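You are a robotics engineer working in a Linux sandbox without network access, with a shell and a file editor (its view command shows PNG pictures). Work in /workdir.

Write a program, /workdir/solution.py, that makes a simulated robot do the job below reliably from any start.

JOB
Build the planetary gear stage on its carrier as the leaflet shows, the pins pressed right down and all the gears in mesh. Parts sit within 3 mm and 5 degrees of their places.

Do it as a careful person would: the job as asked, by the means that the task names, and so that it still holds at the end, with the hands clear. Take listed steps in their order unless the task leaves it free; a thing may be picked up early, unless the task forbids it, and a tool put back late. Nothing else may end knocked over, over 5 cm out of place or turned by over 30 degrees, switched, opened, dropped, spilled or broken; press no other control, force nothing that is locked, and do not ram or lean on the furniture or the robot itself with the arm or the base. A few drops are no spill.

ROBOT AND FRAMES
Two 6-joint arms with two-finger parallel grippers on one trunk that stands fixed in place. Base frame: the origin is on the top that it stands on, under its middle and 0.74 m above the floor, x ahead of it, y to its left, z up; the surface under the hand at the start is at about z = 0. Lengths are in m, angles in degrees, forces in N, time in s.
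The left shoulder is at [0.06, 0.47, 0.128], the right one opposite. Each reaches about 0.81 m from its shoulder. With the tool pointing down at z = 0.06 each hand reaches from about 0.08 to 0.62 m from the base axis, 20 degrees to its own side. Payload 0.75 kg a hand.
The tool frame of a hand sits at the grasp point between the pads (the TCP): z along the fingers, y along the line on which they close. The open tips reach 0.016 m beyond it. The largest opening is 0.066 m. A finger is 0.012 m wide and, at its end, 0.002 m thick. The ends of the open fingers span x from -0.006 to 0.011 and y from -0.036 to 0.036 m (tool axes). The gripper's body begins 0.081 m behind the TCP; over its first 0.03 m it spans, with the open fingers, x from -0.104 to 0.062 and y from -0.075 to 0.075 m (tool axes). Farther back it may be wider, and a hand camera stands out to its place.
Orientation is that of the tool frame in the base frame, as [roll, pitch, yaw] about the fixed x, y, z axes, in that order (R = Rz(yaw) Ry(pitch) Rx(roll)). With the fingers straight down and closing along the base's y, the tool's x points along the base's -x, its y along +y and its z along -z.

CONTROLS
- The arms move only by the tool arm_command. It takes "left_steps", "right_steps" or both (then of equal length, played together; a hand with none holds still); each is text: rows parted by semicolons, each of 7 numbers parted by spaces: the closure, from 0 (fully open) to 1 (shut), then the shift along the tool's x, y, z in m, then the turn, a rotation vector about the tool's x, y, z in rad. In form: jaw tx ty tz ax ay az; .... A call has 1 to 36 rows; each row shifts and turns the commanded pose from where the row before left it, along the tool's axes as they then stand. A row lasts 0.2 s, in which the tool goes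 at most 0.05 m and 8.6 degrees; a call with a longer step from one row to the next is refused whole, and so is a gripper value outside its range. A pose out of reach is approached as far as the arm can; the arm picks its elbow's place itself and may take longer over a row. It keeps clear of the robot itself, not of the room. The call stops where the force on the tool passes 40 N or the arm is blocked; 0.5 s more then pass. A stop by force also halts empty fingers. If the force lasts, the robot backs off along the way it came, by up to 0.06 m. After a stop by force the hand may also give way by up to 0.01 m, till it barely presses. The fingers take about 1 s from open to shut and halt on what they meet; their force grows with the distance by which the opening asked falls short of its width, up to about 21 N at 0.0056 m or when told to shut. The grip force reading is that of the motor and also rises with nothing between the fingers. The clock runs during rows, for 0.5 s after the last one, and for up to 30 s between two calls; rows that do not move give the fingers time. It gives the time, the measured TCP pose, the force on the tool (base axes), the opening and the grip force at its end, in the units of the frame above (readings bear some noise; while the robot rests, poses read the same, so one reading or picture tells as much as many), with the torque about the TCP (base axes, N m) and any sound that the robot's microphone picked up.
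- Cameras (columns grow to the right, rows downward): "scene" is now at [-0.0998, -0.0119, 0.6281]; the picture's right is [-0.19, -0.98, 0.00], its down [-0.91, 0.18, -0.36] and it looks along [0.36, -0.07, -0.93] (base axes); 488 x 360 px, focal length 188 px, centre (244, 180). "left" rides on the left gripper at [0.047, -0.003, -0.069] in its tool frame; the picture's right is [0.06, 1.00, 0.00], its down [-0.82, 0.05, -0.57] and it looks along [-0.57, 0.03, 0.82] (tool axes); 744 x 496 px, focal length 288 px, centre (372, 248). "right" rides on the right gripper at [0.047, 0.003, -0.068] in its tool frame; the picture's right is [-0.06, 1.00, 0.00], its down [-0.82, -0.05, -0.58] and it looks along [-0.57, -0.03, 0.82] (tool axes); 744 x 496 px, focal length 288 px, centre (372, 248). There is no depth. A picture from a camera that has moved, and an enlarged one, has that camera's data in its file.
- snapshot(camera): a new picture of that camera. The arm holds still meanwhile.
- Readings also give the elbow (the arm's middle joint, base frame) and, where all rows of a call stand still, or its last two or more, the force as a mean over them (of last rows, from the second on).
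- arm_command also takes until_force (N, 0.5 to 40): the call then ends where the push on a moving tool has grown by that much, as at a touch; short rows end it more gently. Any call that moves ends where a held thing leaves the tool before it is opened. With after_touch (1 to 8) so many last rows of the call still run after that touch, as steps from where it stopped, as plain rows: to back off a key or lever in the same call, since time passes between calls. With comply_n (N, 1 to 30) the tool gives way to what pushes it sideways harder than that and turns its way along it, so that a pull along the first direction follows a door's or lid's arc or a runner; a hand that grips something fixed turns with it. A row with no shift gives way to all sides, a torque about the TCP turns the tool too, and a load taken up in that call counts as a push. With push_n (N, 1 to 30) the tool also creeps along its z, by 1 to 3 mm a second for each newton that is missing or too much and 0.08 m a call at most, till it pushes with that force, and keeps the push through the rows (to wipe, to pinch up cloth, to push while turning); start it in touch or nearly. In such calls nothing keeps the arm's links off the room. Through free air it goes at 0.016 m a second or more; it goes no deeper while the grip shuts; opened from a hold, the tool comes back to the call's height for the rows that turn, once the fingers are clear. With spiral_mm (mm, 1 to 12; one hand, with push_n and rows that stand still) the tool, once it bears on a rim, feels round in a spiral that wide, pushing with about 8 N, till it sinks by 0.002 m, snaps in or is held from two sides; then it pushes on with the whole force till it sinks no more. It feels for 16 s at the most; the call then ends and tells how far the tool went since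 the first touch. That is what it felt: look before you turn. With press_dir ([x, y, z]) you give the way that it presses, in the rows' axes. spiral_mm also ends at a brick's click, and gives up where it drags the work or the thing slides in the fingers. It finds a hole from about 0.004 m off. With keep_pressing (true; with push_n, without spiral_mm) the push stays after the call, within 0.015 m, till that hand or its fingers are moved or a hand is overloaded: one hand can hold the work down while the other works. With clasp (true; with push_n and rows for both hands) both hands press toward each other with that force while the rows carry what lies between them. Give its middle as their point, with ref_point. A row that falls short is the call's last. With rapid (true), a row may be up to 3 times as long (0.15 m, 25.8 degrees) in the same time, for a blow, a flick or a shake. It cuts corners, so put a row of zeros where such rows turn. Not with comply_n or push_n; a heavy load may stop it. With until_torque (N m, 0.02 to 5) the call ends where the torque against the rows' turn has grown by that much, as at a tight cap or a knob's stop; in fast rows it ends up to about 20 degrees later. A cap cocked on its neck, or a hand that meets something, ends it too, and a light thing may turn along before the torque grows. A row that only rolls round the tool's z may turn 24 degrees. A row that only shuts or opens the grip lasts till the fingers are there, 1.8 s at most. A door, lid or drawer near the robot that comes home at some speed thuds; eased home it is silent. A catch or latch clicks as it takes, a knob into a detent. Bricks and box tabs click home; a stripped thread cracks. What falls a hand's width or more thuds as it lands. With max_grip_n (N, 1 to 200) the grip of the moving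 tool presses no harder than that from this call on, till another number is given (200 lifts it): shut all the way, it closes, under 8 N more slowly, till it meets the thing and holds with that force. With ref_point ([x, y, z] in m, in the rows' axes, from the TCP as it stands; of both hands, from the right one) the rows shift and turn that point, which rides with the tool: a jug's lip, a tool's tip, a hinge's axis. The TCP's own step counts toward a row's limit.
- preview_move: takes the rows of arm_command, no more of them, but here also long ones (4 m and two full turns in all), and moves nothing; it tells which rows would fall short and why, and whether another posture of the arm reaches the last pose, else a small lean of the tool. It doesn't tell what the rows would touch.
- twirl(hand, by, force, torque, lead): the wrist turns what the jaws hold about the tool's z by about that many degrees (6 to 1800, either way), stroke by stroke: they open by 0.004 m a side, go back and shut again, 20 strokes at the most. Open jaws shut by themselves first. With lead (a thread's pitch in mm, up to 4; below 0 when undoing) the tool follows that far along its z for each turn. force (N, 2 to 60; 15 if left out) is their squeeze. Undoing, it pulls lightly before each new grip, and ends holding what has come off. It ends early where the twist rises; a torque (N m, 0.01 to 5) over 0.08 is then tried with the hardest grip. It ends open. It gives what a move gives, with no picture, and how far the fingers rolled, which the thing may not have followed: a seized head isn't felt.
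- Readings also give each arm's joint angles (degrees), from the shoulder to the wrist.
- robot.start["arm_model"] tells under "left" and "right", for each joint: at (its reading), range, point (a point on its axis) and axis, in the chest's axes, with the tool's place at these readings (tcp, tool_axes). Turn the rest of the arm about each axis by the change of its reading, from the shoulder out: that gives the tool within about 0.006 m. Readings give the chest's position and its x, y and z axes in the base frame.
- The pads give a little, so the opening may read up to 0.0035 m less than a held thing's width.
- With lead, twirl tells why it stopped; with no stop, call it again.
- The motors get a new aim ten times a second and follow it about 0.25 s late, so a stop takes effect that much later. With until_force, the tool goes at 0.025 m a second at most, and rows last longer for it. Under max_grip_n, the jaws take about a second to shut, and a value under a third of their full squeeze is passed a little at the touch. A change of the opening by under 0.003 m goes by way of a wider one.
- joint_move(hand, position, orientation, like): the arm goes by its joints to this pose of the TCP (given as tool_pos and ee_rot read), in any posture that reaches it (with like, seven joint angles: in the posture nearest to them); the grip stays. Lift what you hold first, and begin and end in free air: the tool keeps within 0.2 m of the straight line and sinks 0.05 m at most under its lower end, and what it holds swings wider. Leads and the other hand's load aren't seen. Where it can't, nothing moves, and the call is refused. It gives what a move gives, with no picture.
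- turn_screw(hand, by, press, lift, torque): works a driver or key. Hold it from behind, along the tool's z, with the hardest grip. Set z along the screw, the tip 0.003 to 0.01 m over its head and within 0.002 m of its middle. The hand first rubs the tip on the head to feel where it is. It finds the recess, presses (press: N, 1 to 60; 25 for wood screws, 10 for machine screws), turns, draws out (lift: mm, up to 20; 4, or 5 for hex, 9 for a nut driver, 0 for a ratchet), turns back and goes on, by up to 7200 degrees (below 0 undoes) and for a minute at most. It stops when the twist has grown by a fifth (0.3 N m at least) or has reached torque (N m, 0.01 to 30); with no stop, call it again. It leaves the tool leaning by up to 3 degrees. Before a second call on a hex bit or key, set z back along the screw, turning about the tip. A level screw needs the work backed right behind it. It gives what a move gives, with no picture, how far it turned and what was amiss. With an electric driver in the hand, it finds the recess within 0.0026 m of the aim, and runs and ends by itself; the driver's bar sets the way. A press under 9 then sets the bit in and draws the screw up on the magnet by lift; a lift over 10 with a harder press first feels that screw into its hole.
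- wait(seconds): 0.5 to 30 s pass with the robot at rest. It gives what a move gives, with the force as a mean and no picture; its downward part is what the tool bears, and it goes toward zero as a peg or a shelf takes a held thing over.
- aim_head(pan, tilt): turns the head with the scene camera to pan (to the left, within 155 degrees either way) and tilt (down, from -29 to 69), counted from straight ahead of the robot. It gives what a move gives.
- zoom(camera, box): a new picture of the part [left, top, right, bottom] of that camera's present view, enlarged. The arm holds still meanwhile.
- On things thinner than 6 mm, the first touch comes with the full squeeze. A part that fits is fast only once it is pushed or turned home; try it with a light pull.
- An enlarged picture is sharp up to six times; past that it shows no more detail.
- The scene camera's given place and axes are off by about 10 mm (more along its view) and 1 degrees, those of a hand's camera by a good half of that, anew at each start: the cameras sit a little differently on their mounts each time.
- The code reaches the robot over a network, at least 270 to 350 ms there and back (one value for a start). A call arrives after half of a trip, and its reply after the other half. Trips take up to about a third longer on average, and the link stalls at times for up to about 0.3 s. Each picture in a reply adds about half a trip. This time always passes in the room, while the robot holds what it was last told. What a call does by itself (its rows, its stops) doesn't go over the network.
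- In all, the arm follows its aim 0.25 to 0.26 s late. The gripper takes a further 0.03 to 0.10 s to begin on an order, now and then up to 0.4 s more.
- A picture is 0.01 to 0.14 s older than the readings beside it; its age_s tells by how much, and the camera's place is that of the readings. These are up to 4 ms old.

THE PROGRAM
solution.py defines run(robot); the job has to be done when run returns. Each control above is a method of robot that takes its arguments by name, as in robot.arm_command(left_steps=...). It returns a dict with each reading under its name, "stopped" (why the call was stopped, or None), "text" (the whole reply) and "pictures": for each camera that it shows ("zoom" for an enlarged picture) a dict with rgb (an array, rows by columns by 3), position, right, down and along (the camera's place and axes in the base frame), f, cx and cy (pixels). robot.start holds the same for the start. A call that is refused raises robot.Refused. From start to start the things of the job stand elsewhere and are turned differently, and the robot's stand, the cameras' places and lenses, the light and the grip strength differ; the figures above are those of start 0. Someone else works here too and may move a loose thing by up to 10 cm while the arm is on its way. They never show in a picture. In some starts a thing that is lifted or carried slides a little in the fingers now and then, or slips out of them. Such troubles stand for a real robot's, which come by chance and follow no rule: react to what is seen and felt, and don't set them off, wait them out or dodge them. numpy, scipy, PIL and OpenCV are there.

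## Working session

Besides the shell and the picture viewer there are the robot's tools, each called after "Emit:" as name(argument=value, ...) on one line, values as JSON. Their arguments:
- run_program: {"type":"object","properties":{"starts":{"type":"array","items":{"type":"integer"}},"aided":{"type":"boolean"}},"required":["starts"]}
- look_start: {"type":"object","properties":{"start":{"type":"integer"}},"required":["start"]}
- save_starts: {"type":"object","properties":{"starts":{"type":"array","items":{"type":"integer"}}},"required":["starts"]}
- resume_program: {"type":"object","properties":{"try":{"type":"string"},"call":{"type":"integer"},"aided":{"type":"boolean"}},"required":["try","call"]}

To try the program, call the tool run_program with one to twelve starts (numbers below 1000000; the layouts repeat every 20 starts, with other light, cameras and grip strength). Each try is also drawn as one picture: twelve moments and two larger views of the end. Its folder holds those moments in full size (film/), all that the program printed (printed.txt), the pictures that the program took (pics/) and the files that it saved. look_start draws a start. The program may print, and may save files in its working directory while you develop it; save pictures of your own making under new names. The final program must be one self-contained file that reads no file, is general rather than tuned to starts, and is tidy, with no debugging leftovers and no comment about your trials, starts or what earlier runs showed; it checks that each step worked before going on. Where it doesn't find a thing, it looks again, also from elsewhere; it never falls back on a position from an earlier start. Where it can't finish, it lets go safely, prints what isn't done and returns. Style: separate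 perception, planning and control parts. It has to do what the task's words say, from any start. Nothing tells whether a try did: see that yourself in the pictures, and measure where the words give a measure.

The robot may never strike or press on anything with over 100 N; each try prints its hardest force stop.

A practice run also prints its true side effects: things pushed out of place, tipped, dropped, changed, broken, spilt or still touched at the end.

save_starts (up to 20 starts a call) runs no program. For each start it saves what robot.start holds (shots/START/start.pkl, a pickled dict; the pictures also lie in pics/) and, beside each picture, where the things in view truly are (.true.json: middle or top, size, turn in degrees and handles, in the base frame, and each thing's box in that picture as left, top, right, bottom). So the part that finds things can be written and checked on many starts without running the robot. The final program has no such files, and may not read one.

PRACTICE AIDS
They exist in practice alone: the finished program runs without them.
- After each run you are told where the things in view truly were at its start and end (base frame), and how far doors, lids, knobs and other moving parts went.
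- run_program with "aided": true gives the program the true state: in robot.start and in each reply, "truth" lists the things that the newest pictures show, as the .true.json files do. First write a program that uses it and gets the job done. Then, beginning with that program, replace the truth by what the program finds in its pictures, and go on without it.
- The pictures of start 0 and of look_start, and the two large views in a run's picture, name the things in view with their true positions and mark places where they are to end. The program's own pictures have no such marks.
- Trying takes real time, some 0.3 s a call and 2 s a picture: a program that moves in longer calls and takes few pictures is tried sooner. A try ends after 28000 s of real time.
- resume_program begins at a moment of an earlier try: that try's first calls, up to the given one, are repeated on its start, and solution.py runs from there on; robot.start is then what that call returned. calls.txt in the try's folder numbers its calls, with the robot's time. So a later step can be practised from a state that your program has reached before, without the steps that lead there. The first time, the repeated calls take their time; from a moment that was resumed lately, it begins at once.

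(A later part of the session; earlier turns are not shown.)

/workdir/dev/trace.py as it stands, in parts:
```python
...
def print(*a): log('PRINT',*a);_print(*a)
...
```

Emit:
run_program(starts=[8101,8102,8104,8106,8108,8110,8113,8114,8115,8116,8118,8119])

```text
start 8101: the program ran to its end; ended at 773 s after 324 calls; force stops 0; side effects: none; picture: runs/035_start8101/film.png
truly, at the start (base frame, m): flanged bronze bush middle [0.014, 0.125, 0.008], turned -90.0 degrees; planet gear middle [0.013, -0.097, 0.007], turned -74.0 degrees; flanged bronze bush middle [-0.035, 0.134, 0.008], turned -53.0 degrees; planet gear middle [0.155, -0.215, 0.007], turned -91.0 degrees; flanged bronze bush middle [0.02, 0.169, 0.008], turned -110.0 degrees; planet gear middle [0.09, -0.25, 0.007], turned -43.0 degrees; sun gear shaft middle [0.215, -0.389, 0.036], turned -90.0 degrees; carrier plate middle [0.219, 0.238, 0.01], turned -95.0 degrees; ring gear middle [0.227, 0.1, 0.007], turned -101.0 degrees; steel parts dish middle [0.495, 0.43, 0.021], turned -90.0 degrees; paint brush middle [0.515, -0.51, 0.008], turned -76.0 degrees
truly, at the end (base frame, m): planet gear middle [0.134, -0.079, 0.035], turned 50.0 degrees; planet gear middle [0.133, -0.021, 0.035], turned -90.0 degrees; planet gear middle [0.183, -0.051, 0.035], turned -40.0 degrees; sun gear shaft middle [0.15, -0.05, 0.046], turned -43.0 degrees; carrier plate middle [0.158, -0.05, 0.053], turned -90.0 degrees; ring gear middle [0.15, -0.049, 0.035], turned -55.0 degrees; planet pin middle [0.133, -0.079, 0.034], turned -71.0 degrees; planet pin middle [0.133, -0.021, 0.034], turned -55.0 degrees; planet pin middle [0.183, -0.05, 0.034], turned -58.0 degrees; steel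 parts dish middle [0.495, 0.43, 0.021], turned -90.0 degrees; paint brush middle [0.515, -0.51, 0.008], turned -76.0 degrees
The gear stage is built.

start 8102: the program ran to its end; ended at 770 s after 330 calls; force stops 0; side effects: none; picture: runs/035_start8102/film.png
truly, at the start (base frame, m): flanged bronze bush middle [0.023, 0.172, 0.008], turned -128.0 degrees; planet gear middle [0.006, -0.119, 0.007], turned -59.0 degrees; flanged bronze bush middle [-0.023, 0.192, 0.008], turned -84.0 degrees; planet gear middle [0.102, -0.194, 0.007], turned -117.0 degrees; flanged bronze bush middle [0.082, 0.266, 0.008], turned -89.0 degrees; planet gear middle [0.081, -0.312, 0.007], turned -53.0 degrees; sun gear shaft middle [0.215, -0.289, 0.036], turned -90.0 degrees; carrier plate middle [0.262, 0.368, 0.01], turned -98.0 degrees; ring gear middle [0.199, 0.219, 0.007], turned -119.0 degrees; steel parts dish middle [0.495, 0.53, 0.021], turned -90.0 degrees; paint brush middle [0.515, -0.41, 0.008], turned -76.0 degrees; gear stage leaflet middle [0.458, 0.144, 0.133], turned -84.0 degrees
truly, at the end (base frame, m): planet gear middle [0.133, 0.079, 0.035], turned -68.0 degrees; planet gear middle [0.183, 0.049, 0.035], turned -118.0 degrees; planet gear middle [0.134, 0.021, 0.035], turned -88.0 degrees; sun gear shaft middle [0.15, 0.05, 0.046], turned -45.0 degrees; carrier plate middle [0.158, 0.05, 0.053], turned -90.0 degrees; ring gear middle [0.15, 0.051, 0.035], turned -111.0 degrees; planet pin middle [0.133, 0.021, 0.034], turned -72.0 degrees; planet pin middle [0.133, 0.079, 0.034], turned -44.0 degrees; planet pin middle [0.183, 0.05, 0.034], turned -69.0 degrees; steel parts dish middle [0.495, 0.53, 0.021], turned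 -90.0 degrees; paint brush middle [0.515, -0.41, 0.008], turned -76.0 degrees; gear stage leaflet middle [0.458, 0.144, 0.133], turned -84.0 degrees
The gear stage is built.

start 8104: the program ran to its end; ended at 798 s after 339 calls; force stops 0; side effects: none; picture: runs/035_start8104/film.png
truly, at the start (base frame, m): flanged bronze bush middle [0.001, 0.098, 0.008], turned -115.0 degrees; planet gear middle [0.014, -0.101, 0.007], turned -83.0 degrees; flanged bronze bush middle [0.094, 0.188, 0.008], turned -67.0 degrees; planet gear middle [0.107, -0.226, 0.007], turned -62.0 degrees; flanged bronze bush middle [0.14, 0.273, 0.008], turned -107.0 degrees; planet gear middle [-0.008, -0.26, 0.007], turned -45.0 degrees; sun gear shaft middle [0.215, -0.389, 0.036], turned -90.0 degrees; carrier plate middle [0.314, 0.284, 0.01], turned -57.0 degrees; ring gear middle [0.225, 0.104, 0.007], turned -115.0 degrees; planet pin middle [0.215, -0.251, 0.024], turned -90.0 degrees; planet pin middle [0.215, -0.293, 0.024], turned -90.0 degrees; planet pin middle [0.215, -0.335, 0.024], turned -90.0 degrees; steel parts dish middle [0.495, 0.43, 0.021], turned -90.0 degrees; paint brush middle [0.515, -0.51, 0.008], turned -76.0 degrees; gear stage leaflet middle [0.462, -0.118, 0.133], turned -78.0 degrees
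truly, at the end (base frame, m): planet gear middle [0.134, -0.079, 0.035], turned 125.0 degrees; planet gear middle [0.133, -0.021, 0.035], turned -53.0 degrees; planet gear middle [0.183, -0.05, 0.035], turned -76.0 degrees; sun gear shaft middle [0.15, -0.05, 0.046], turned -42.0 degrees; carrier plate middle [0.158, -0.05, 0.053], turned -90.0 degrees; ring gear middle [0.15, -0.051, 0.035], turned -143.0 degrees; planet pin middle [0.133, -0.079, 0.034], turned -60.0 degrees; planet pin middle [0.133, -0.022, 0.035], turned -61.0 degrees; planet pin middle [0.183, -0.05, 0.035], turned -52.0 degrees; steel parts dish middle [0.495, 0.43, 0.021], turned -90.0 degrees; paint brush middle [0.515, -0.51, 0.008], turned -76.0 degrees; gear stage leaflet middle [0.462, -0.118, 0.133], turned -78.0 degrees
Trying again: the ring isn't where it was.
The gear stage is built.

start 8106: the program ran to its end; ended at 816 s after 352 calls; force stops 0; side effects: none; picture: runs/035_start8106/film.png
truly, at the start (base frame, m): flanged bronze bush middle [0.052, 0.11, 0.008], turned -105.0 degrees; planet gear middle [0.019, -0.111, 0.007], turned -72.0 degrees; flanged bronze bush middle [-0.007, 0.098, 0.008], turned -121.0 degrees; planet gear middle [0.075, -0.203, 0.007], turned -118.0 degrees; flanged bronze bush middle [-0.029, 0.256, 0.008], turned -95.0 degrees; planet gear middle [-0.028, -0.265, 0.007], turned -42.0 degrees; sun gear shaft middle [0.215, -0.389, 0.036], turned -90.0 degrees; carrier plate middle [0.207, 0.299, 0.01], turned -59.0 degrees; ring gear middle [0.203, 0.105, 0.007], turned -57.0 degrees; planet pin middle [0.215, -0.251, 0.024], turned -90.0 degrees; planet pin middle [0.215, -0.293, 0.024], turned -90.0 degrees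; planet pin middle [0.215, -0.335, 0.024], turned -90.0 degrees; steel parts dish middle [0.495, 0.43, 0.021], turned -90.0 degrees; paint brush middle [0.515, -0.51, 0.008], turned -76.0 degrees; gear stage leaflet middle [0.452, 0.062, 0.133], turned -75.0 degrees
truly, at the end (base frame, m): planet gear middle [0.133, -0.078, 0.035], turned -40.0 degrees; planet gear middle [0.133, -0.021, 0.035], turned -117.0 degrees; planet gear middle [0.183, -0.049, 0.035], turned -78.0 degrees; sun gear shaft middle [0.15, -0.05, 0.046], turned -36.0 degrees; carrier plate middle [0.158, -0.049, 0.053], turned -90.0 degrees; ring gear middle [0.15, -0.05, 0.035], turned -10.0 degrees; planet pin middle [0.133, -0.078, 0.034], turned -66.0 degrees; planet pin middle [0.133, -0.021, 0.034], turned -64.0 degrees; planet pin middle [0.183, -0.049, 0.034], turned -60.0 degrees; steel parts dish middle [0.495, 0.43, 0.021], turned -90.0 degrees; paint brush middle [0.515, -0.51, 0.008], turned -76.0 degrees
The gear stage is built.

start 8108: the program ran to its end; ended at 780 s after 331 calls; force stops 0; side effects: none; picture: runs/035_start8108/film.png
truly, at the start (base frame, m): flanged bronze bush middle [0.096, 0.112, 0.008], turned -53.0 degrees; planet gear middle [0.139, -0.232, 0.007], turned -76.0 degrees; flanged bronze bush middle [0.037, 0.19, 0.008], turned -117.0 degrees; planet gear middle [0.059, -0.251, 0.007], turned -54.0 degrees; flanged bronze bush middle [-0.033, 0.237, 0.008], turned -52.0 degrees; planet gear middle [0.127, -0.312, 0.007], turned -79.0 degrees; sun gear shaft middle [0.215, -0.389, 0.036], turned -90.0 degrees; carrier plate middle [0.251, 0.322, 0.01], turned -75.0 degrees; ring gear middle [0.216, 0.133, 0.007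], turned -110.0 degrees; planet pin middle [0.215, -0.293, 0.024], turned -90.0 degrees; planet pin middle [0.215, -0.335, 0.024], turned -90.0 degrees; steel parts dish middle [0.495, 0.43, 0.021], turned -90.0 degrees; paint brush middle [0.515, -0.51, 0.008], turned -76.0 degrees
truly, at the end (base frame, m): planet gear middle [0.133, -0.021, 0.035], turned -66.0 degrees; flanged bronze bush middle [0.133, -0.021, 0.034], turned -139.0 degrees; planet gear middle [0.183, -0.049, 0.035], turned -87.0 degrees; planet gear middle [0.133, -0.078, 0.035], turned -88.0 degrees; sun gear shaft middle [0.15, -0.05, 0.046], turned -51.0 degrees; carrier plate middle [0.158, -0.049, 0.053], turned -90.0 degrees; ring gear middle [0.15, -0.049, 0.035], turned -91.0 degrees; planet pin middle [0.133, -0.078, 0.035], turned -61.0 degrees; planet pin middle [0.133, -0.021, 0.034], turned -63.0 degrees; planet pin middle [0.183, -0.049, 0.034], turned -56.0 degrees; steel parts dish middle [0.495, 0.43, 0.021], turned -90.0 degrees; paint brush middle [0.515, -0.51, 0.008], turned -76.0 degrees
Trying again: the bush isn't where it was.
The gear stage is built.

start 8110: the program ran to its end; ended at 724 s after 308 calls; force stops 0; side effects: none; picture: runs/035_start8110/film.png
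truly, at the start (base frame, m): flanged bronze bush middle [0.012, 0.096, 0.008], turned -105.0 degrees; planet gear middle [-0.007, -0.158, 0.007], turned -82.0 degrees; flanged bronze bush middle [0.032, 0.229, 0.008], turned -93.0 degrees; planet gear middle [0.123, -0.169, 0.007], turned -47.0 degrees; flanged bronze bush middle [0.02, 0.325, 0.008], turned -79.0 degrees; planet gear middle [0.052, -0.214, 0.007], turned -90.0 degrees; sun gear shaft middle [0.215, -0.339, 0.036], turned -90.0 degrees; carrier plate middle [0.24, 0.309, 0.01], turned -31.0 degrees; ring gear middle [0.173, 0.172, 0.007], turned -97.0 degrees; planet pin middle [0.215, -0.285, 0.024], turned -90.0 degrees; steel parts dish middle [0.495, 0.48, 0.021], turned -90.0 degrees; paint brush middle [0.515, -0.46, 0.008], turned -76.0 degrees; gear stage leaflet middle [0.434, -0.102, 0.133], turned -88.0 degrees
truly, at the end (base frame, m): planet gear middle [0.134, -0.028, 0.035], turned -107.0 degrees; planet gear middle [0.133, 0.029, 0.035], turned -46.0 degrees; planet gear middle [0.183, 0.001, 0.035], turned -107.0 degrees; sun gear shaft middle [0.15, 0.0, 0.046], turned -52.0 degrees; carrier plate middle [0.158, 0.0, 0.053], turned -90.0 degrees; ring gear middle [0.15, 0.001, 0.035], turned -168.0 degrees; planet pin middle [0.133, -0.029, 0.035], turned -67.0 degrees; planet pin middle [0.133, 0.029, 0.035], turned -60.0 degrees; planet pin middle [0.183, 0.0, 0.034], turned -70.0 degrees; steel parts dish middle [0.495, 0.48, 0.021], turned -90.0 degrees; paint brush middle [0.515, -0.46, 0.008], turned -76.0 degrees
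The gear stage is built.

start 8113: the program ran to its end; ended at 704 s after 318 calls; force stops 0; side effects: none; picture: runs/035_start8113/film.png
truly, at the start (base frame, m): flanged bronze bush middle [0.002, 0.192, 0.008], turned -76.0 degrees; planet gear middle [0.164, -0.1, 0.007], turned -112.0 degrees; flanged bronze bush middle [0.05, 0.193, 0.008], turned -118.0 degrees; planet gear middle [0.083, -0.158, 0.007], turned -58.0 degrees; flanged bronze bush middle [-0.046, 0.273, 0.008], turned -96.0 degrees; planet gear middle [0.094, -0.279, 0.007], turned -88.0 degrees; sun gear shaft middle [0.215, -0.289, 0.036], turned -90.0 degrees; carrier plate middle [0.279, 0.417, 0.01], turned -54.0 degrees; ring gear middle [0.232, 0.21, 0.007], turned -107.0 degrees; steel parts dish middle [0.495, 0.53, 0.021], turned -90.0 degrees; paint brush middle [0.515, -0.41, 0.008], turned -76.0 degrees; gear stage leaflet middle [0.461, 0.119, 0.133], turned -98.0 degrees
truly, at the end (base frame, m): planet gear middle [0.134, 0.022, 0.035], turned -116.0 degrees; flanged bronze bush middle [0.133, 0.079, 0.034], turned -110.0 degrees; planet gear middle [0.133, 0.079, 0.035], turned -75.0 degrees; planet gear middle [0.183, 0.051, 0.035], turned -93.0 degrees; sun gear shaft middle [0.15, 0.05, 0.046], turned -66.0 degrees; carrier plate middle [0.158, 0.051, 0.053], turned -90.0 degrees; ring gear middle [0.15, 0.051, 0.035], turned -79.0 degrees; planet pin middle [0.133, 0.021, 0.035], turned -75.0 degrees; planet pin middle [0.133, 0.079, 0.034], turned -52.0 degrees; planet pin middle [0.183, 0.05, 0.034], turned -75.0 degrees; steel parts dish middle [0.495, 0.53, 0.021], turned -90.0 degrees; paint brush middle [0.515, -0.41, 0.008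], turned -76.0 degrees; gear stage leaflet middle [0.461, 0.119, 0.133], turned -98.0 degrees
The gear stage is built.

start 8114: the program ran to its end; ended at 737 s after 320 calls; force stops 0; side effects: none; picture: runs/035_start8114/film.png
truly, at the start (base frame, m): flanged bronze bush middle [0.041, 0.091, 0.008], turned -66.0 degrees; planet gear middle [0.143, -0.181, 0.007], turned -58.0 degrees; flanged bronze bush middle [0.062, 0.177, 0.008], turned -83.0 degrees; planet gear middle [0.075, -0.284, 0.007], turned -98.0 degrees; flanged bronze bush middle [-0.027, 0.12, 0.008], turned -66.0 degrees; planet gear middle [0.007, -0.304, 0.007], turned -72.0 degrees; sun gear shaft middle [0.215, -0.389, 0.036], turned -90.0 degrees; carrier plate middle [0.191, 0.342, 0.01], turned -70.0 degrees; ring gear middle [0.196, 0.131, 0.007], turned -104.0 degrees; planet pin middle [0.215, -0.251, 0.024], turned -90.0 degrees; planet pin middle [0.215, -0.293, 0.024], turned -90.0 degrees; planet pin middle [0.215, -0.335, 0.024], turned -90.0 degrees; steel parts dish middle [0.495, 0.43, 0.021], turned -90.0 degrees; paint brush middle [0.515, -0.51, 0.008], turned -76.0 degrees
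truly, at the end (base frame, m): planet gear middle [0.134, -0.078, 0.035], turned -52.0 degrees; planet gear middle [0.183, -0.049, 0.035], turned -111.0 degrees; planet gear middle [0.134, -0.021, 0.035], turned -132.0 degrees; sun gear shaft middle [0.15, -0.05, 0.046], turned -45.0 degrees; carrier plate middle [0.159, -0.05, 0.053], turned -90.0 degrees; ring gear middle [0.15, -0.049, 0.035], turned -92.0 degrees; planet pin middle [0.134, -0.079, 0.035], turned -68.0 degrees; planet pin middle [0.134, -0.021, 0.034], turned -52.0 degrees; planet pin middle [0.183, -0.05, 0.034], turned -52.0 degrees; steel parts dish middle [0.495, 0.43, 0.021], turned -90.0 degrees; paint brush middle [0.515, -0.51, 0.008], turned -76.0 degrees
The gear stage is built.

start 8115: the program ran to its end; ended at 764 s after 328 calls; force stops 0; side effects: none; picture: runs/035_start8115/film.png
truly, at the start (base frame, m): flanged bronze bush middle [0.05, 0.101, 0.008], turned -110.0 degrees; planet gear middle [0.092, -0.146, 0.007], turned -66.0 degrees; flanged bronze bush middle [0.106, 0.218, 0.008], turned -83.0 degrees; planet gear middle [0.11, -0.24, 0.007], turned -71.0 degrees; flanged bronze bush middle [-0.02, 0.24, 0.008], turned -114.0 degrees; planet gear middle [-0.023, -0.314, 0.007], turned -106.0 degrees; sun gear shaft middle [0.215, -0.339, 0.036], turned -90.0 degrees; carrier plate middle [0.186, 0.337, 0.01], turned -70.0 degrees; ring gear middle [0.247, 0.168, 0.007], turned -93.0 degrees; planet pin middle [0.215, -0.201, 0.024], turned -90.0 degrees; planet pin middle [0.215, -0.243, 0.024], turned -90.0 degrees; planet pin middle [0.215, -0.285, 0.024], turned -90.0 degrees; steel parts dish middle [0.495, 0.48, 0.021], turned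 -90.0 degrees; paint brush middle [0.515, -0.46, 0.008], turned -76.0 degrees
truly, at the end (base frame, m): planet gear middle [0.133, -0.029, 0.035], turned -67.0 degrees; flanged bronze bush middle [0.134, 0.029, 0.034], turned -83.0 degrees; planet gear middle [0.133, 0.029, 0.035], turned -68.0 degrees; planet gear middle [0.183, 0.0, 0.035], turned -129.0 degrees; sun gear shaft middle [0.15, 0.0, 0.046], turned -49.0 degrees; carrier plate middle [0.158, 0.0, 0.053], turned -90.0 degrees; ring gear middle [0.15, 0.0, 0.035], turned -176.0 degrees; planet pin middle [0.133, -0.029, 0.034], turned -69.0 degrees; planet pin middle [0.133, 0.029, 0.034], turned -67.0 degrees; planet pin middle [0.183, 0.0, 0.034], turned -60.0 degrees; steel parts dish middle [0.495, 0.48, 0.021], turned -90.0 degrees; paint brush middle [0.515, -0.46, 0.008], turned -76.0 degrees
The gear stage is built.

start 8116: the program ran to its end; ended at 755 s after 318 calls; force stops 0; side effects: none; picture: runs/035_start8116/film.png
truly, at the start (base frame, m): flanged bronze bush middle [0.25, -0.24, 0.008], turned 104.0 degrees; planet gear middle [0.241, 0.057, 0.007], turned 126.0 degrees; flanged bronze bush middle [0.255, -0.319, 0.008], turned 72.0 degrees; planet gear middle [0.24, 0.147, 0.007], turned 112.0 degrees; flanged bronze bush middle [0.141, -0.281, 0.008], turned 73.0 degrees; planet gear middle [0.131, 0.145, 0.007], turned 92.0 degrees; sun gear shaft middle [0.035, 0.239, 0.036], turned 90.0 degrees; carrier plate middle [0.199, -0.472, 0.01], turned 92.0 degrees; ring gear middle [0.02, -0.243, 0.007], turned 64.0 degrees
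truly, at the end (base frame, m): planet gear middle [0.067, -0.099, 0.035], turned 126.0 degrees; planet gear middle [0.116, -0.071, 0.035], turned 86.0 degrees; planet gear middle [0.116, -0.129, 0.035], turned 87.0 degrees; sun gear shaft middle [0.1, -0.1, 0.046], turned 89.0 degrees; carrier plate middle [0.104, -0.106, 0.053], turned -150.0 degrees; ring gear middle [0.1, -0.1, 0.035], turned 80.0 degrees; planet pin middle [0.117, -0.071, 0.034], turned 75.0 degrees; planet pin middle [0.116, -0.128, 0.034], turned 99.0 degrees; planet pin middle [0.067, -0.1, 0.034], turned 97.0 degrees
The gear stage is built.

start 8118: the program ran to its end; ended at 779 s after 350 calls; force stops 0; side effects: none; picture: runs/035_start8118/film.png
truly, at the start (base frame, m): flanged bronze bush middle [0.116, 0.098, 0.008], turned -62.0 degrees; planet gear middle [0.041, -0.223, 0.007], turned -79.0 degrees; flanged bronze bush middle [0.151, 0.25, 0.008], turned -75.0 degrees; planet gear middle [0.086, -0.29, 0.007], turned -121.0 degrees; flanged bronze bush middle [0.038, 0.145, 0.008], turned -64.0 degrees; planet gear middle [0.154, -0.34, 0.007], turned -69.0 degrees; sun gear shaft middle [0.215, -0.389, 0.036], turned -90.0 degrees; carrier plate middle [0.295, 0.271, 0.01], turned -98.0 degrees; ring gear middle [0.244, 0.105, 0.007], turned -74.0 degrees; planet pin middle [0.215, -0.251, 0.024], turned -90.0 degrees; planet pin middle [0.215, -0.293, 0.024], turned -90.0 degrees; planet pin middle [0.215, -0.335, 0.024], turned -90.0 degrees; steel parts dish middle [0.495, 0.43, 0.021], turned -90.0 degrees; paint brush middle [0.515, -0.51, 0.008], turned -76.0 degrees; gear stage leaflet middle [0.476, -0.069, 0.133], turned -81.0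 degrees
truly, at the end (base frame, m): planet gear middle [0.133, -0.021, 0.035], turned -86.0 degrees; planet gear middle [0.183, -0.05, 0.035], turned -106.0 degrees; planet gear middle [0.133, -0.079, 0.035], turned -27.0 degrees; sun gear shaft middle [0.15, -0.05, 0.046], turned -28.0 degrees; carrier plate middle [0.146, -0.057, 0.053], turned 150.0 degrees; ring gear middle [0.15, -0.05, 0.035], turned -55.0 degrees; planet pin middle [0.133, -0.079, 0.034], turned -60.0 degrees; planet pin middle [0.133, -0.021, 0.034], turned -60.0 degrees; planet pin middle [0.183, -0.05, 0.034], turned -58.0 degrees; steel parts dish middle [0.495, 0.43, 0.021], turned -90.0 degrees; paint brush middle [0.515, -0.51, 0.008], turned -76.0 degrees
Trying again: the plate isn't where it was.
The gear stage is built.

start 8119: the program ran to its end; ended at 727 s after 306 calls; force stops 0; side effects: none; picture: runs/035_start8119/film.png
truly, at the start (base frame, m): flanged bronze bush middle [0.052, 0.138, 0.008], turned -116.0 degrees; planet gear middle [0.101, -0.173, 0.007], turned -86.0 degrees; flanged bronze bush middle [-0.002, 0.169, 0.008], turned -94.0 degrees; planet gear middle [0.058, -0.263, 0.007], turned -90.0 degrees; flanged bronze bush middle [-0.023, 0.259, 0.008], turned -91.0 degrees; planet gear middle [0.005, -0.339, 0.007], turned -109.0 degrees; sun gear shaft middle [0.215, -0.389, 0.036], turned -90.0 degrees; carrier plate middle [0.148, 0.317, 0.01], turned -72.0 degrees; ring gear middle [0.228, 0.14, 0.007], turned -65.0 degrees; steel parts dish middle [0.495, 0.43, 0.021], turned -90.0 degrees; paint brush middle [0.515, -0.51, 0.008], turned -76.0 degrees; gear stage leaflet middle [0.474, -0.053, 0.133], turned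 -99.0 degrees
truly, at the end (base frame, m): planet gear middle [0.133, -0.021, 0.035], turned -83.0 degrees; planet gear middle [0.183, -0.049, 0.035], turned -103.0 degrees; planet gear middle [0.133, -0.079, 0.035], turned -124.0 degrees; sun gear shaft middle [0.15, -0.05, 0.046], turned -55.0 degrees; carrier plate middle [0.158, -0.05, 0.053], turned -90.0 degrees; ring gear middle [0.15, -0.049, 0.035], turned -54.0 degrees; planet pin middle [0.133, -0.079, 0.035], turned -60.0 degrees; planet pin middle [0.133, -0.021, 0.034], turned -48.0 degrees; planet pin middle [0.183, -0.05, 0.035], turned -52.0 degrees; steel parts dish middle [0.495, 0.43, 0.021], turned -90.0 degrees; paint brush middle [0.515, -0.51, 0.008], turned -76.0 degrees
The gear stage is built.
```

```bash
cd /workdir && cmp solution.py dev/solution_v3.py && echo same && python3 -c "import ast;ast.parse(open('solution.py').read());print('parses')" && wc -l solution.py && grep -nE "open\(|pickle|np\.load|imread|imwrite|truth|TODO|debug|start [0-9]+" solution.py | head; ls runs | tail -3; ls runs/035_* | head -30
```

```text
same
parses
2086 solution.py
035_start8116
035_start8118
035_start8119
runs/035_start8101:
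calls.txt
film
film.png
pics
printed.txt
solution.py

runs/035_start8102:
calls.txt
film
film.png
pics
printed.txt
solution.py

runs/035_start8104:
calls.txt
film
film.png
pics
printed.txt
solution.py

runs/035_start8106:
calls.txt
film
film.png
pics
printed.txt
```

View /workdir/runs/035_start8119/film.png

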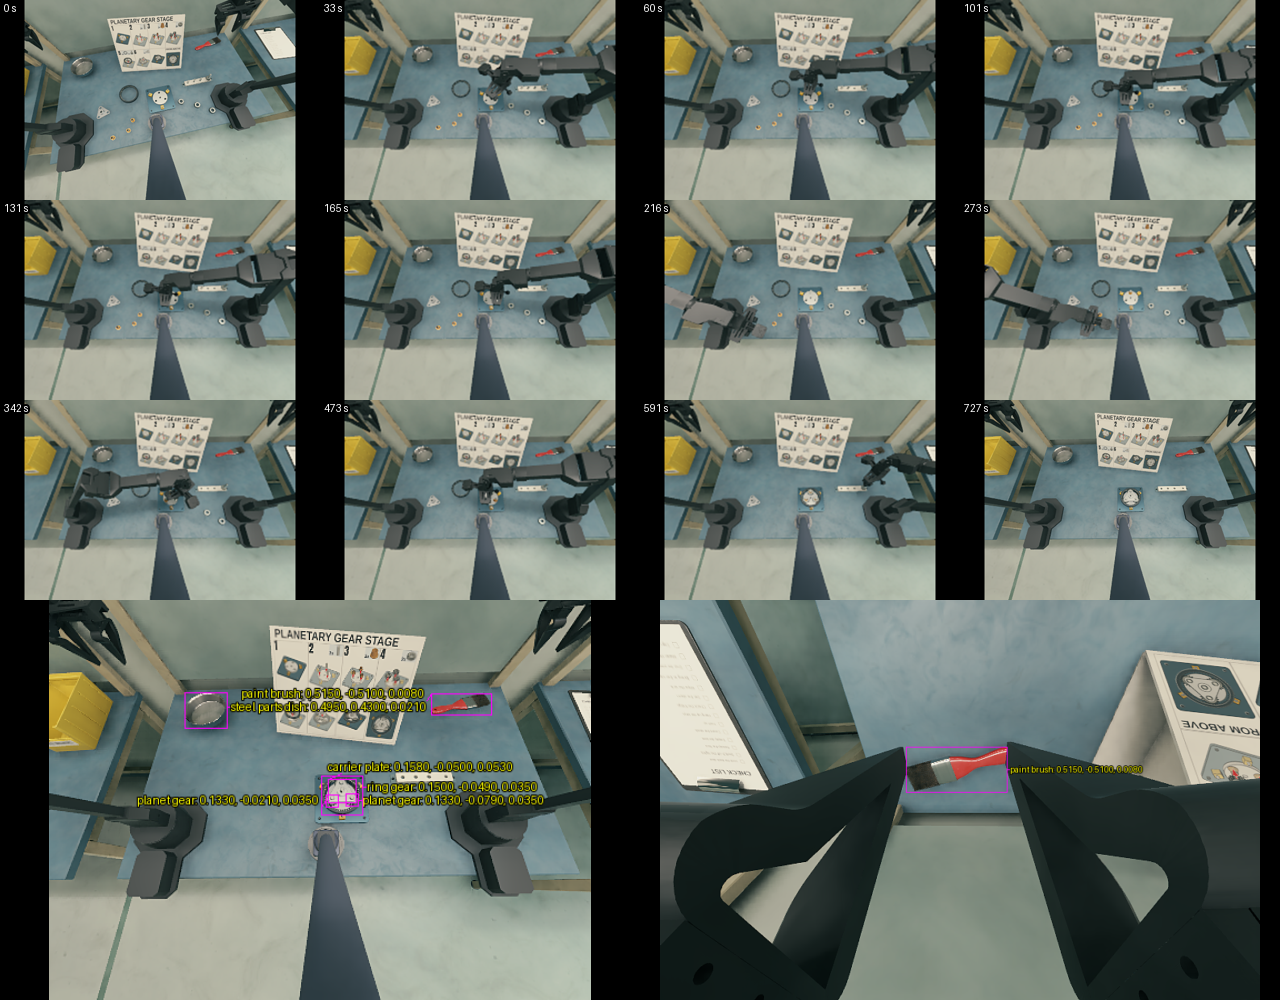

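```bash
cd /workdir && for d in runs/033_* runs/035_*; do echo "== $d $(cmp -s $d/solution.py solution.py && echo same-file || echo DIFFERENT)"; cat $d/printed.txt | cut -c1-160 | head -8; done
```

```text
== runs/033_start601 same-file
The gear stage is built.
== runs/033_start606 same-file
Trying again: the bush isn't where it was.
Trying again: the left arm was stopped on its way.
The gear stage is built.
== runs/033_start608 same-file
The gear stage is built.
== runs/033_start612 same-file
Trying again: the left arm was stopped on its way.
The gear stage is built.
== runs/033_start613 same-file
Trying again: the plate isn't where it was.
The gear stage is built.
== runs/033_start614 same-file
The gear stage is built.
== runs/033_start615 same-file
The gear stage is built.
== runs/033_start616 same-file
Trying again: the plate has slid in the fingers.
The gear stage is built.
== runs/033_start617 same-file
Trying again: the ring isn't where it was.
Trying again: the left arm was stopped on its way.
The gear stage is built.
== runs/033_start619 same-file
The gear stage is built.
== runs/033_start620 same-file
The gear stage is built.
== runs/033_start622 same-file
The gear stage is built.
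== runs/035_start8101 same-file
The gear stage is built.
== runs/035_start8102 same-file
The gear stage is built.
== runs/035_start8104 same-file
Trying again: the ring isn't where it was.
The gear stage is built.
== runs/035_start8106 same-file
The gear stage is built.
== runs/035_start8108 same-file
Trying again: the bush isn't where it was.
The gear stage is built.
== runs/035_start8110 same-file
The gear stage is built.
== runs/035_start8113 same-file
The gear stage is built.
== runs/035_start8114 same-file
The gear stage is built.
== runs/035_start8115 same-file
The gear stage is built.
== runs/035_start8116 same-file
The gear stage is built.
== runs/035_start8118 same-file
Trying again: the plate isn't where it was.
The gear stage is built.
== runs/035_start8119 same-file
The gear stage is built.
```

```bash
cd /workdir && for s in 606 612 617; do echo "== $s"; grep -niE "stop|left the|slip|thud|held thing" runs/033_start$s/calls.txt | cut -c1-260 | head -6; done; echo; head -5 runs/033_start606/calls.txt | cut -c1-220; grep -n "stopped on its way" -B12 solution.py | head -60
```

```text
== 606
== 612
== 617

1 1.9 s arm_command
2 5.5 s arm_command
3 6.8 s aim_head
4 7.1 s snapshot
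5 7.5 s zoom
1663-                self.travel(self._rest_pose(arm.q[0]))
1664-            stops = [arm.q] + [arm.linkage.joints(self._rest_pose(turn)) for turn in (arm.q[0], 0)]
1665-            arm.follow([q for a, b in zip(stops, stops[1:]) for q in arm.swing(a, b)])
1666-            self.parked = True
1667-
1668-    def travel(self, goal, margin=15 * MM):
1669-        self.parked, self.arm.goal = False, goal
1670-        routes = () if goal is None else (self.planner.route(self.arm, goal, gap) for gap in (margin, 4 * MM))
1671-        route = next((route for route in routes if route is not None), None)
1672-        if route is None:
1673-            raise Trouble(f"the {self.arm.name} arm finds no clear way")
1674-        if not self.arm.follow(route):
1675:            raise Trouble(f"the {self.arm.name} arm was stopped on its way")
--
1715-
1716-    def holds(self):
1717-        """Whether the fingers are shut on their part."""
1718-        arm = self.arm
1719-        return arm.part is not None and arm.part.kind.width - 5 * MM < arm.width < arm.part.kind.width + 6 * MM
1720-
1721-    def pick(self, part, grasp):
1722-        arm, kind = self.arm, part.kind
1723-        arm.set_fingers(kind.opening)
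1724-        self.travel(raised(part.T @ grasp, 0.06))
1725-        self._sight(part, 6 * MM)
1726-        if not arm.move(raised(part.T @ grasp, 6 * MM)):
1727:            raise Trouble(f"the hand was stopped on its way to the {kind.name}")
```

```bash
cd /workdir && for s in 606 612 617; do echo "== $s"; ls runs/033_start$s; ls runs/033_start$s/film | tr '\n' ' '; echo; ls runs/033_start$s/pics | grep -v json | tr '\n' ' ' | cut -c1-1500; echo; done; ls -t dev/*.png /tmp/*.png 2>/dev/null | head -12
```

```text
== 606
calls.txt
film
film.png
pics
printed.txt
solution.py
00_0s.png 01_42s.png 02_73s.png 03_113s.png 04_166s.png 05_237s.png 06_303s.png 07_419s.png 08_588s.png 09_739s.png 10_821s.png 11_947s.png 
000_left.png 000_right.png 000_scene.png 005_scene.png 006_zoom.png 007_zoom.png 008_zoom.png 009_zoom.png 010_zoom.png 011_zoom.png 014_right.png 016_right.png 019_right.png 023_right.png 025_right.png 032_zoom.png 037_zoom.png 047_zoom.png 051_right.png 053_right.png 060_zoom.png 065_zoom.png 068_zoom.png 075_zoom.png 078_zoom.png 093_zoom.png 097_right.png 099_right.png 106_zoom.png 113_zoom.png 116_zoom.png 121_zoom.png 132_zoom.png 138_left.png 141_left.png 143_left.png 148_left.png 150_left.png 157_zoom.png 163_zoom.png 170_zoom.png 174_left.png 176_left.png 184_zoom.png 187_zoom.png 192_zoom.png 201_zoom.png 205_left.png 207_left.png 214_scene.png 215_zoom.png 216_zoom.png 217_zoom.png 218_zoom.png 219_zoom.png 220_zoom.png 223_left.png 225_left.png 232_zoom.png 236_zoom.png 241_zoom.png 244_zoom.png 249_zoom.png 256_zoom.png 260_zoom.png 269_zoom.png 276_right.png 278_right.png 283_zoom.png 287_zoom.png 292_zoom.png 300_zoom.png 304_right.png 306_right.png 311_zoom.png 314_zoom.png 316_zoom.png 326_zoom.png 329_right.png 331_right.png 337_zoom.png 340_zoom.png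 347_zoom.png 353_left.png 355_left.png 368_scene.png 369_zoom.png 370_zoom.png 371_zoom.png 372_zoom.png 373_zoom.png 374_zoom.png 377_left.png 379_left.png 386_zoom.png 392_zoom.png 396_zoom.png 398_zoom.png 406_zoom.png 412_right.png 414_right.png 419_zoom.png 423_zoom.png 432_zoom.png 437_left.png 439_left.png 446_zoom.png 450_zoom.png 459_zoom.png 

== 612
calls.txt
film
film.png
pics
printed.txt
solution.py
00_0s.png 01_30s.png 02_71s.png 03_101s.png 04_134s.png 05_173s.png 06_249s.png 07_312s.png 08_389s.png 09_485s.png 10_677s.png 11_764s.png 
000_left.png 000_right.png 000_scene.png 005_scene.png 006_zoom.png 007_zoom.png 008_zoom.png 009_zoom.png 010_zoom.png 011_zoom.png 014_right.png 016_right.png 019_right.png 023_right.png 025_right.png 032_zoom.png 039_zoom.png 042_zoom.png 051_zoom.png 055_right.png 057_right.png 064_zoom.png 066_zoom.png 075_zoom.png 079_right.png 081_right.png 087_zoom.png 090_zoom.png 098_zoom.png 105_left.png 107_left.png 110_left.png 114_left.png 116_left.png 123_zoom.png 127_zoom.png 135_zoom.png 138_left.png 141_left.png 147_zoom.png 151_zoom.png 159_zoom.png 162_left.png 165_left.png 170_zoom.png 177_zoom.png 179_zoom.png 187_zoom.png 193_right.png 195_right.png 202_zoom.png 206_zoom.png 214_zoom.png 217_right.png 219_right.png 227_zoom.png 231_zoom.png 235_zoom.png 244_zoom.png 247_right.png 249_right.png 255_zoom.png 258_zoom.png 265_zoom.png 271_left.png 273_left.png 279_zoom.png 283_zoom.png 287_zoom.png 295_zoom.png 300_right.png 302_right.png 308_zoom.png 312_zoom.png 320_zoom.png 326_left.png 328_left.png 342_scene.png 343_zoom.png 344_zoom.png 345_zoom.png 346_zoom.png 347_zoom.png 348_zoom.png 351_left.png 353_left.png 359_zoom.png 362_zoom.png 370_zoom.png 

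== 617
calls.txt
film
film.png
pics
printed.txt
solution.py
00_0s.png 01_45s.png 02_71s.png 03_112s.png 04_140s.png 05_203s.png 06_258s.png 07_360s.png 08_458s.png 09_634s.png 10_752s.png 11_859s.png 
000_left.png 000_right.png 000_scene.png 005_scene.png 006_zoom.png 007_zoom.png 008_zoom.png 009_zoom.png 010_zoom.png 011_zoom.png 014_right.png 016_right.png 019_right.png 023_right.png 025_right.png 032_zoom.png 039_zoom.png 042_zoom.png 048_zoom.png 057_zoom.png 061_right.png 063_right.png 070_zoom.png 074_zoom.png 083_zoom.png 086_right.png 089_right.png 095_zoom.png 099_zoom.png 107_zoom.png 113_left.png 115_left.png 117_left.png 121_left.png 123_left.png 131_zoom.png 133_zoom.png 139_zoom.png 148_zoom.png 152_left.png 154_left.png 160_zoom.png 163_zoom.png 172_zoom.png 176_left.png 178_left.png 184_zoom.png 187_zoom.png 195_zoom.png 201_right.png 203_right.png 210_zoom.png 216_zoom.png 224_zoom.png 227_right.png 229_right.png 235_zoom.png 240_zoom.png 248_zoom.png 251_right.png 253_right.png 258_zoom.png 264_zoom.png 271_zoom.png 277_left.png 281_scene.png 282_zoom.png 283_zoom.png 284_zoom.png 285_zoom.png 286_zoom.png 287_zoom.png 290_left.png 292_left.png 306_scene.png 307_zoom.png 308_zoom.png 309_zoom.png 310_zoom.png 311_zoom.png 312_zoom.png 315_zoom.png 317_zoom.png 321_zoom.png 323_zoom.png 326_left.png 329_left.png 334_zoom.png 339_zoom.png 344_zoom.png 346_zoom.png 354_zoom.png 359_right.png 361_right.png 367_zoom.png 370_zoom.png 378_zoom.png 384_left.png 386_left.png 392_zoom.png 396_zoom.png 398_zoom.png 407_zoom.png 

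/tmp/g.png
/tmp/sun.png
/tmp/m2.png
/tmp/m.png
```

View /workdir/runs/033_start612/film.png

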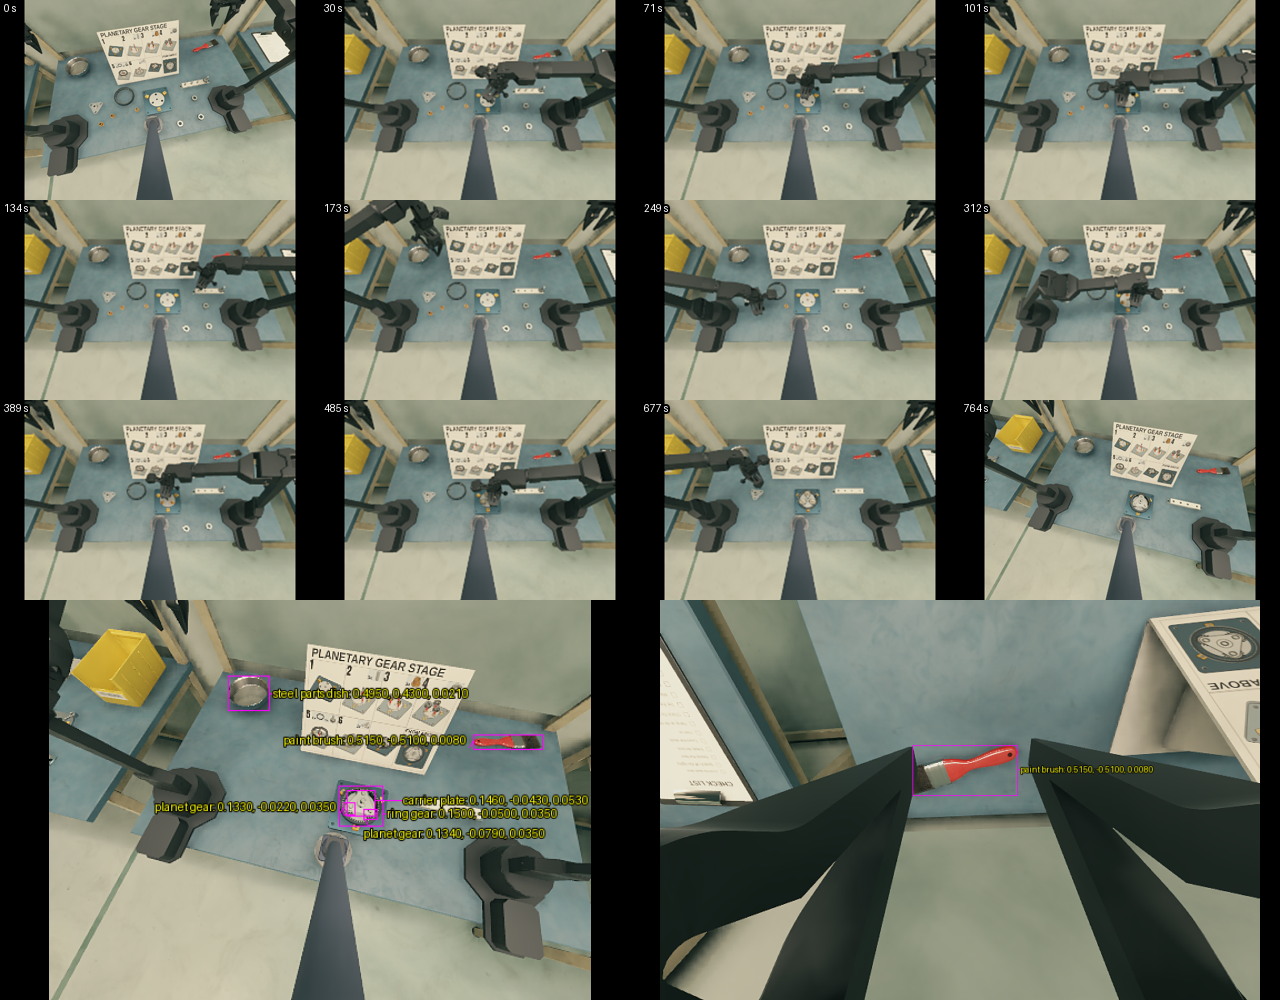

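```bash
cd /workdir && python3 - <<'E'
from PIL import Image
rows=[('606','353_left','368_scene','377_left'),('612','326_left','342_scene','351_left'),('617','290_left','306_scene','326_left')]
W,H=500,334
out=Image.new('RGB',(W*3,H*3))
for r,(s,*names) in enumerate(rows):
    for c,n in enumerate(names):
        out.paste(Image.open(f'runs/033_start{s}/pics/{n}.png').convert('RGB').resize((W,H)),(c*W,r*H))
out.save('/tmp/stops.png')
E
```

```text
(no output)
```

View /tmp/stops.png

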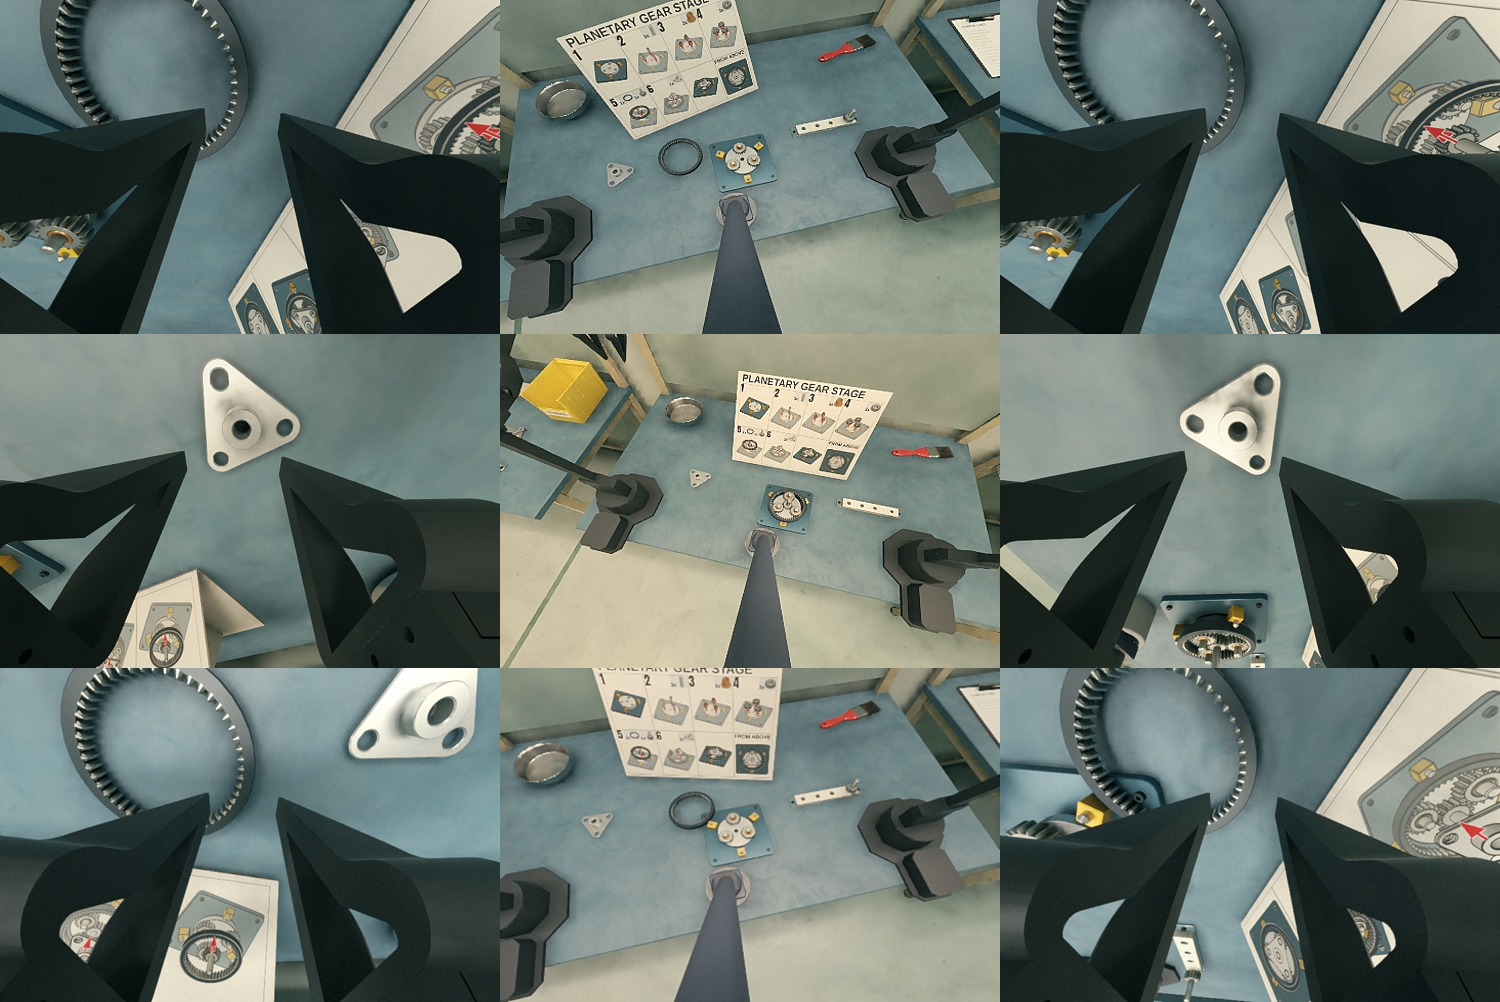

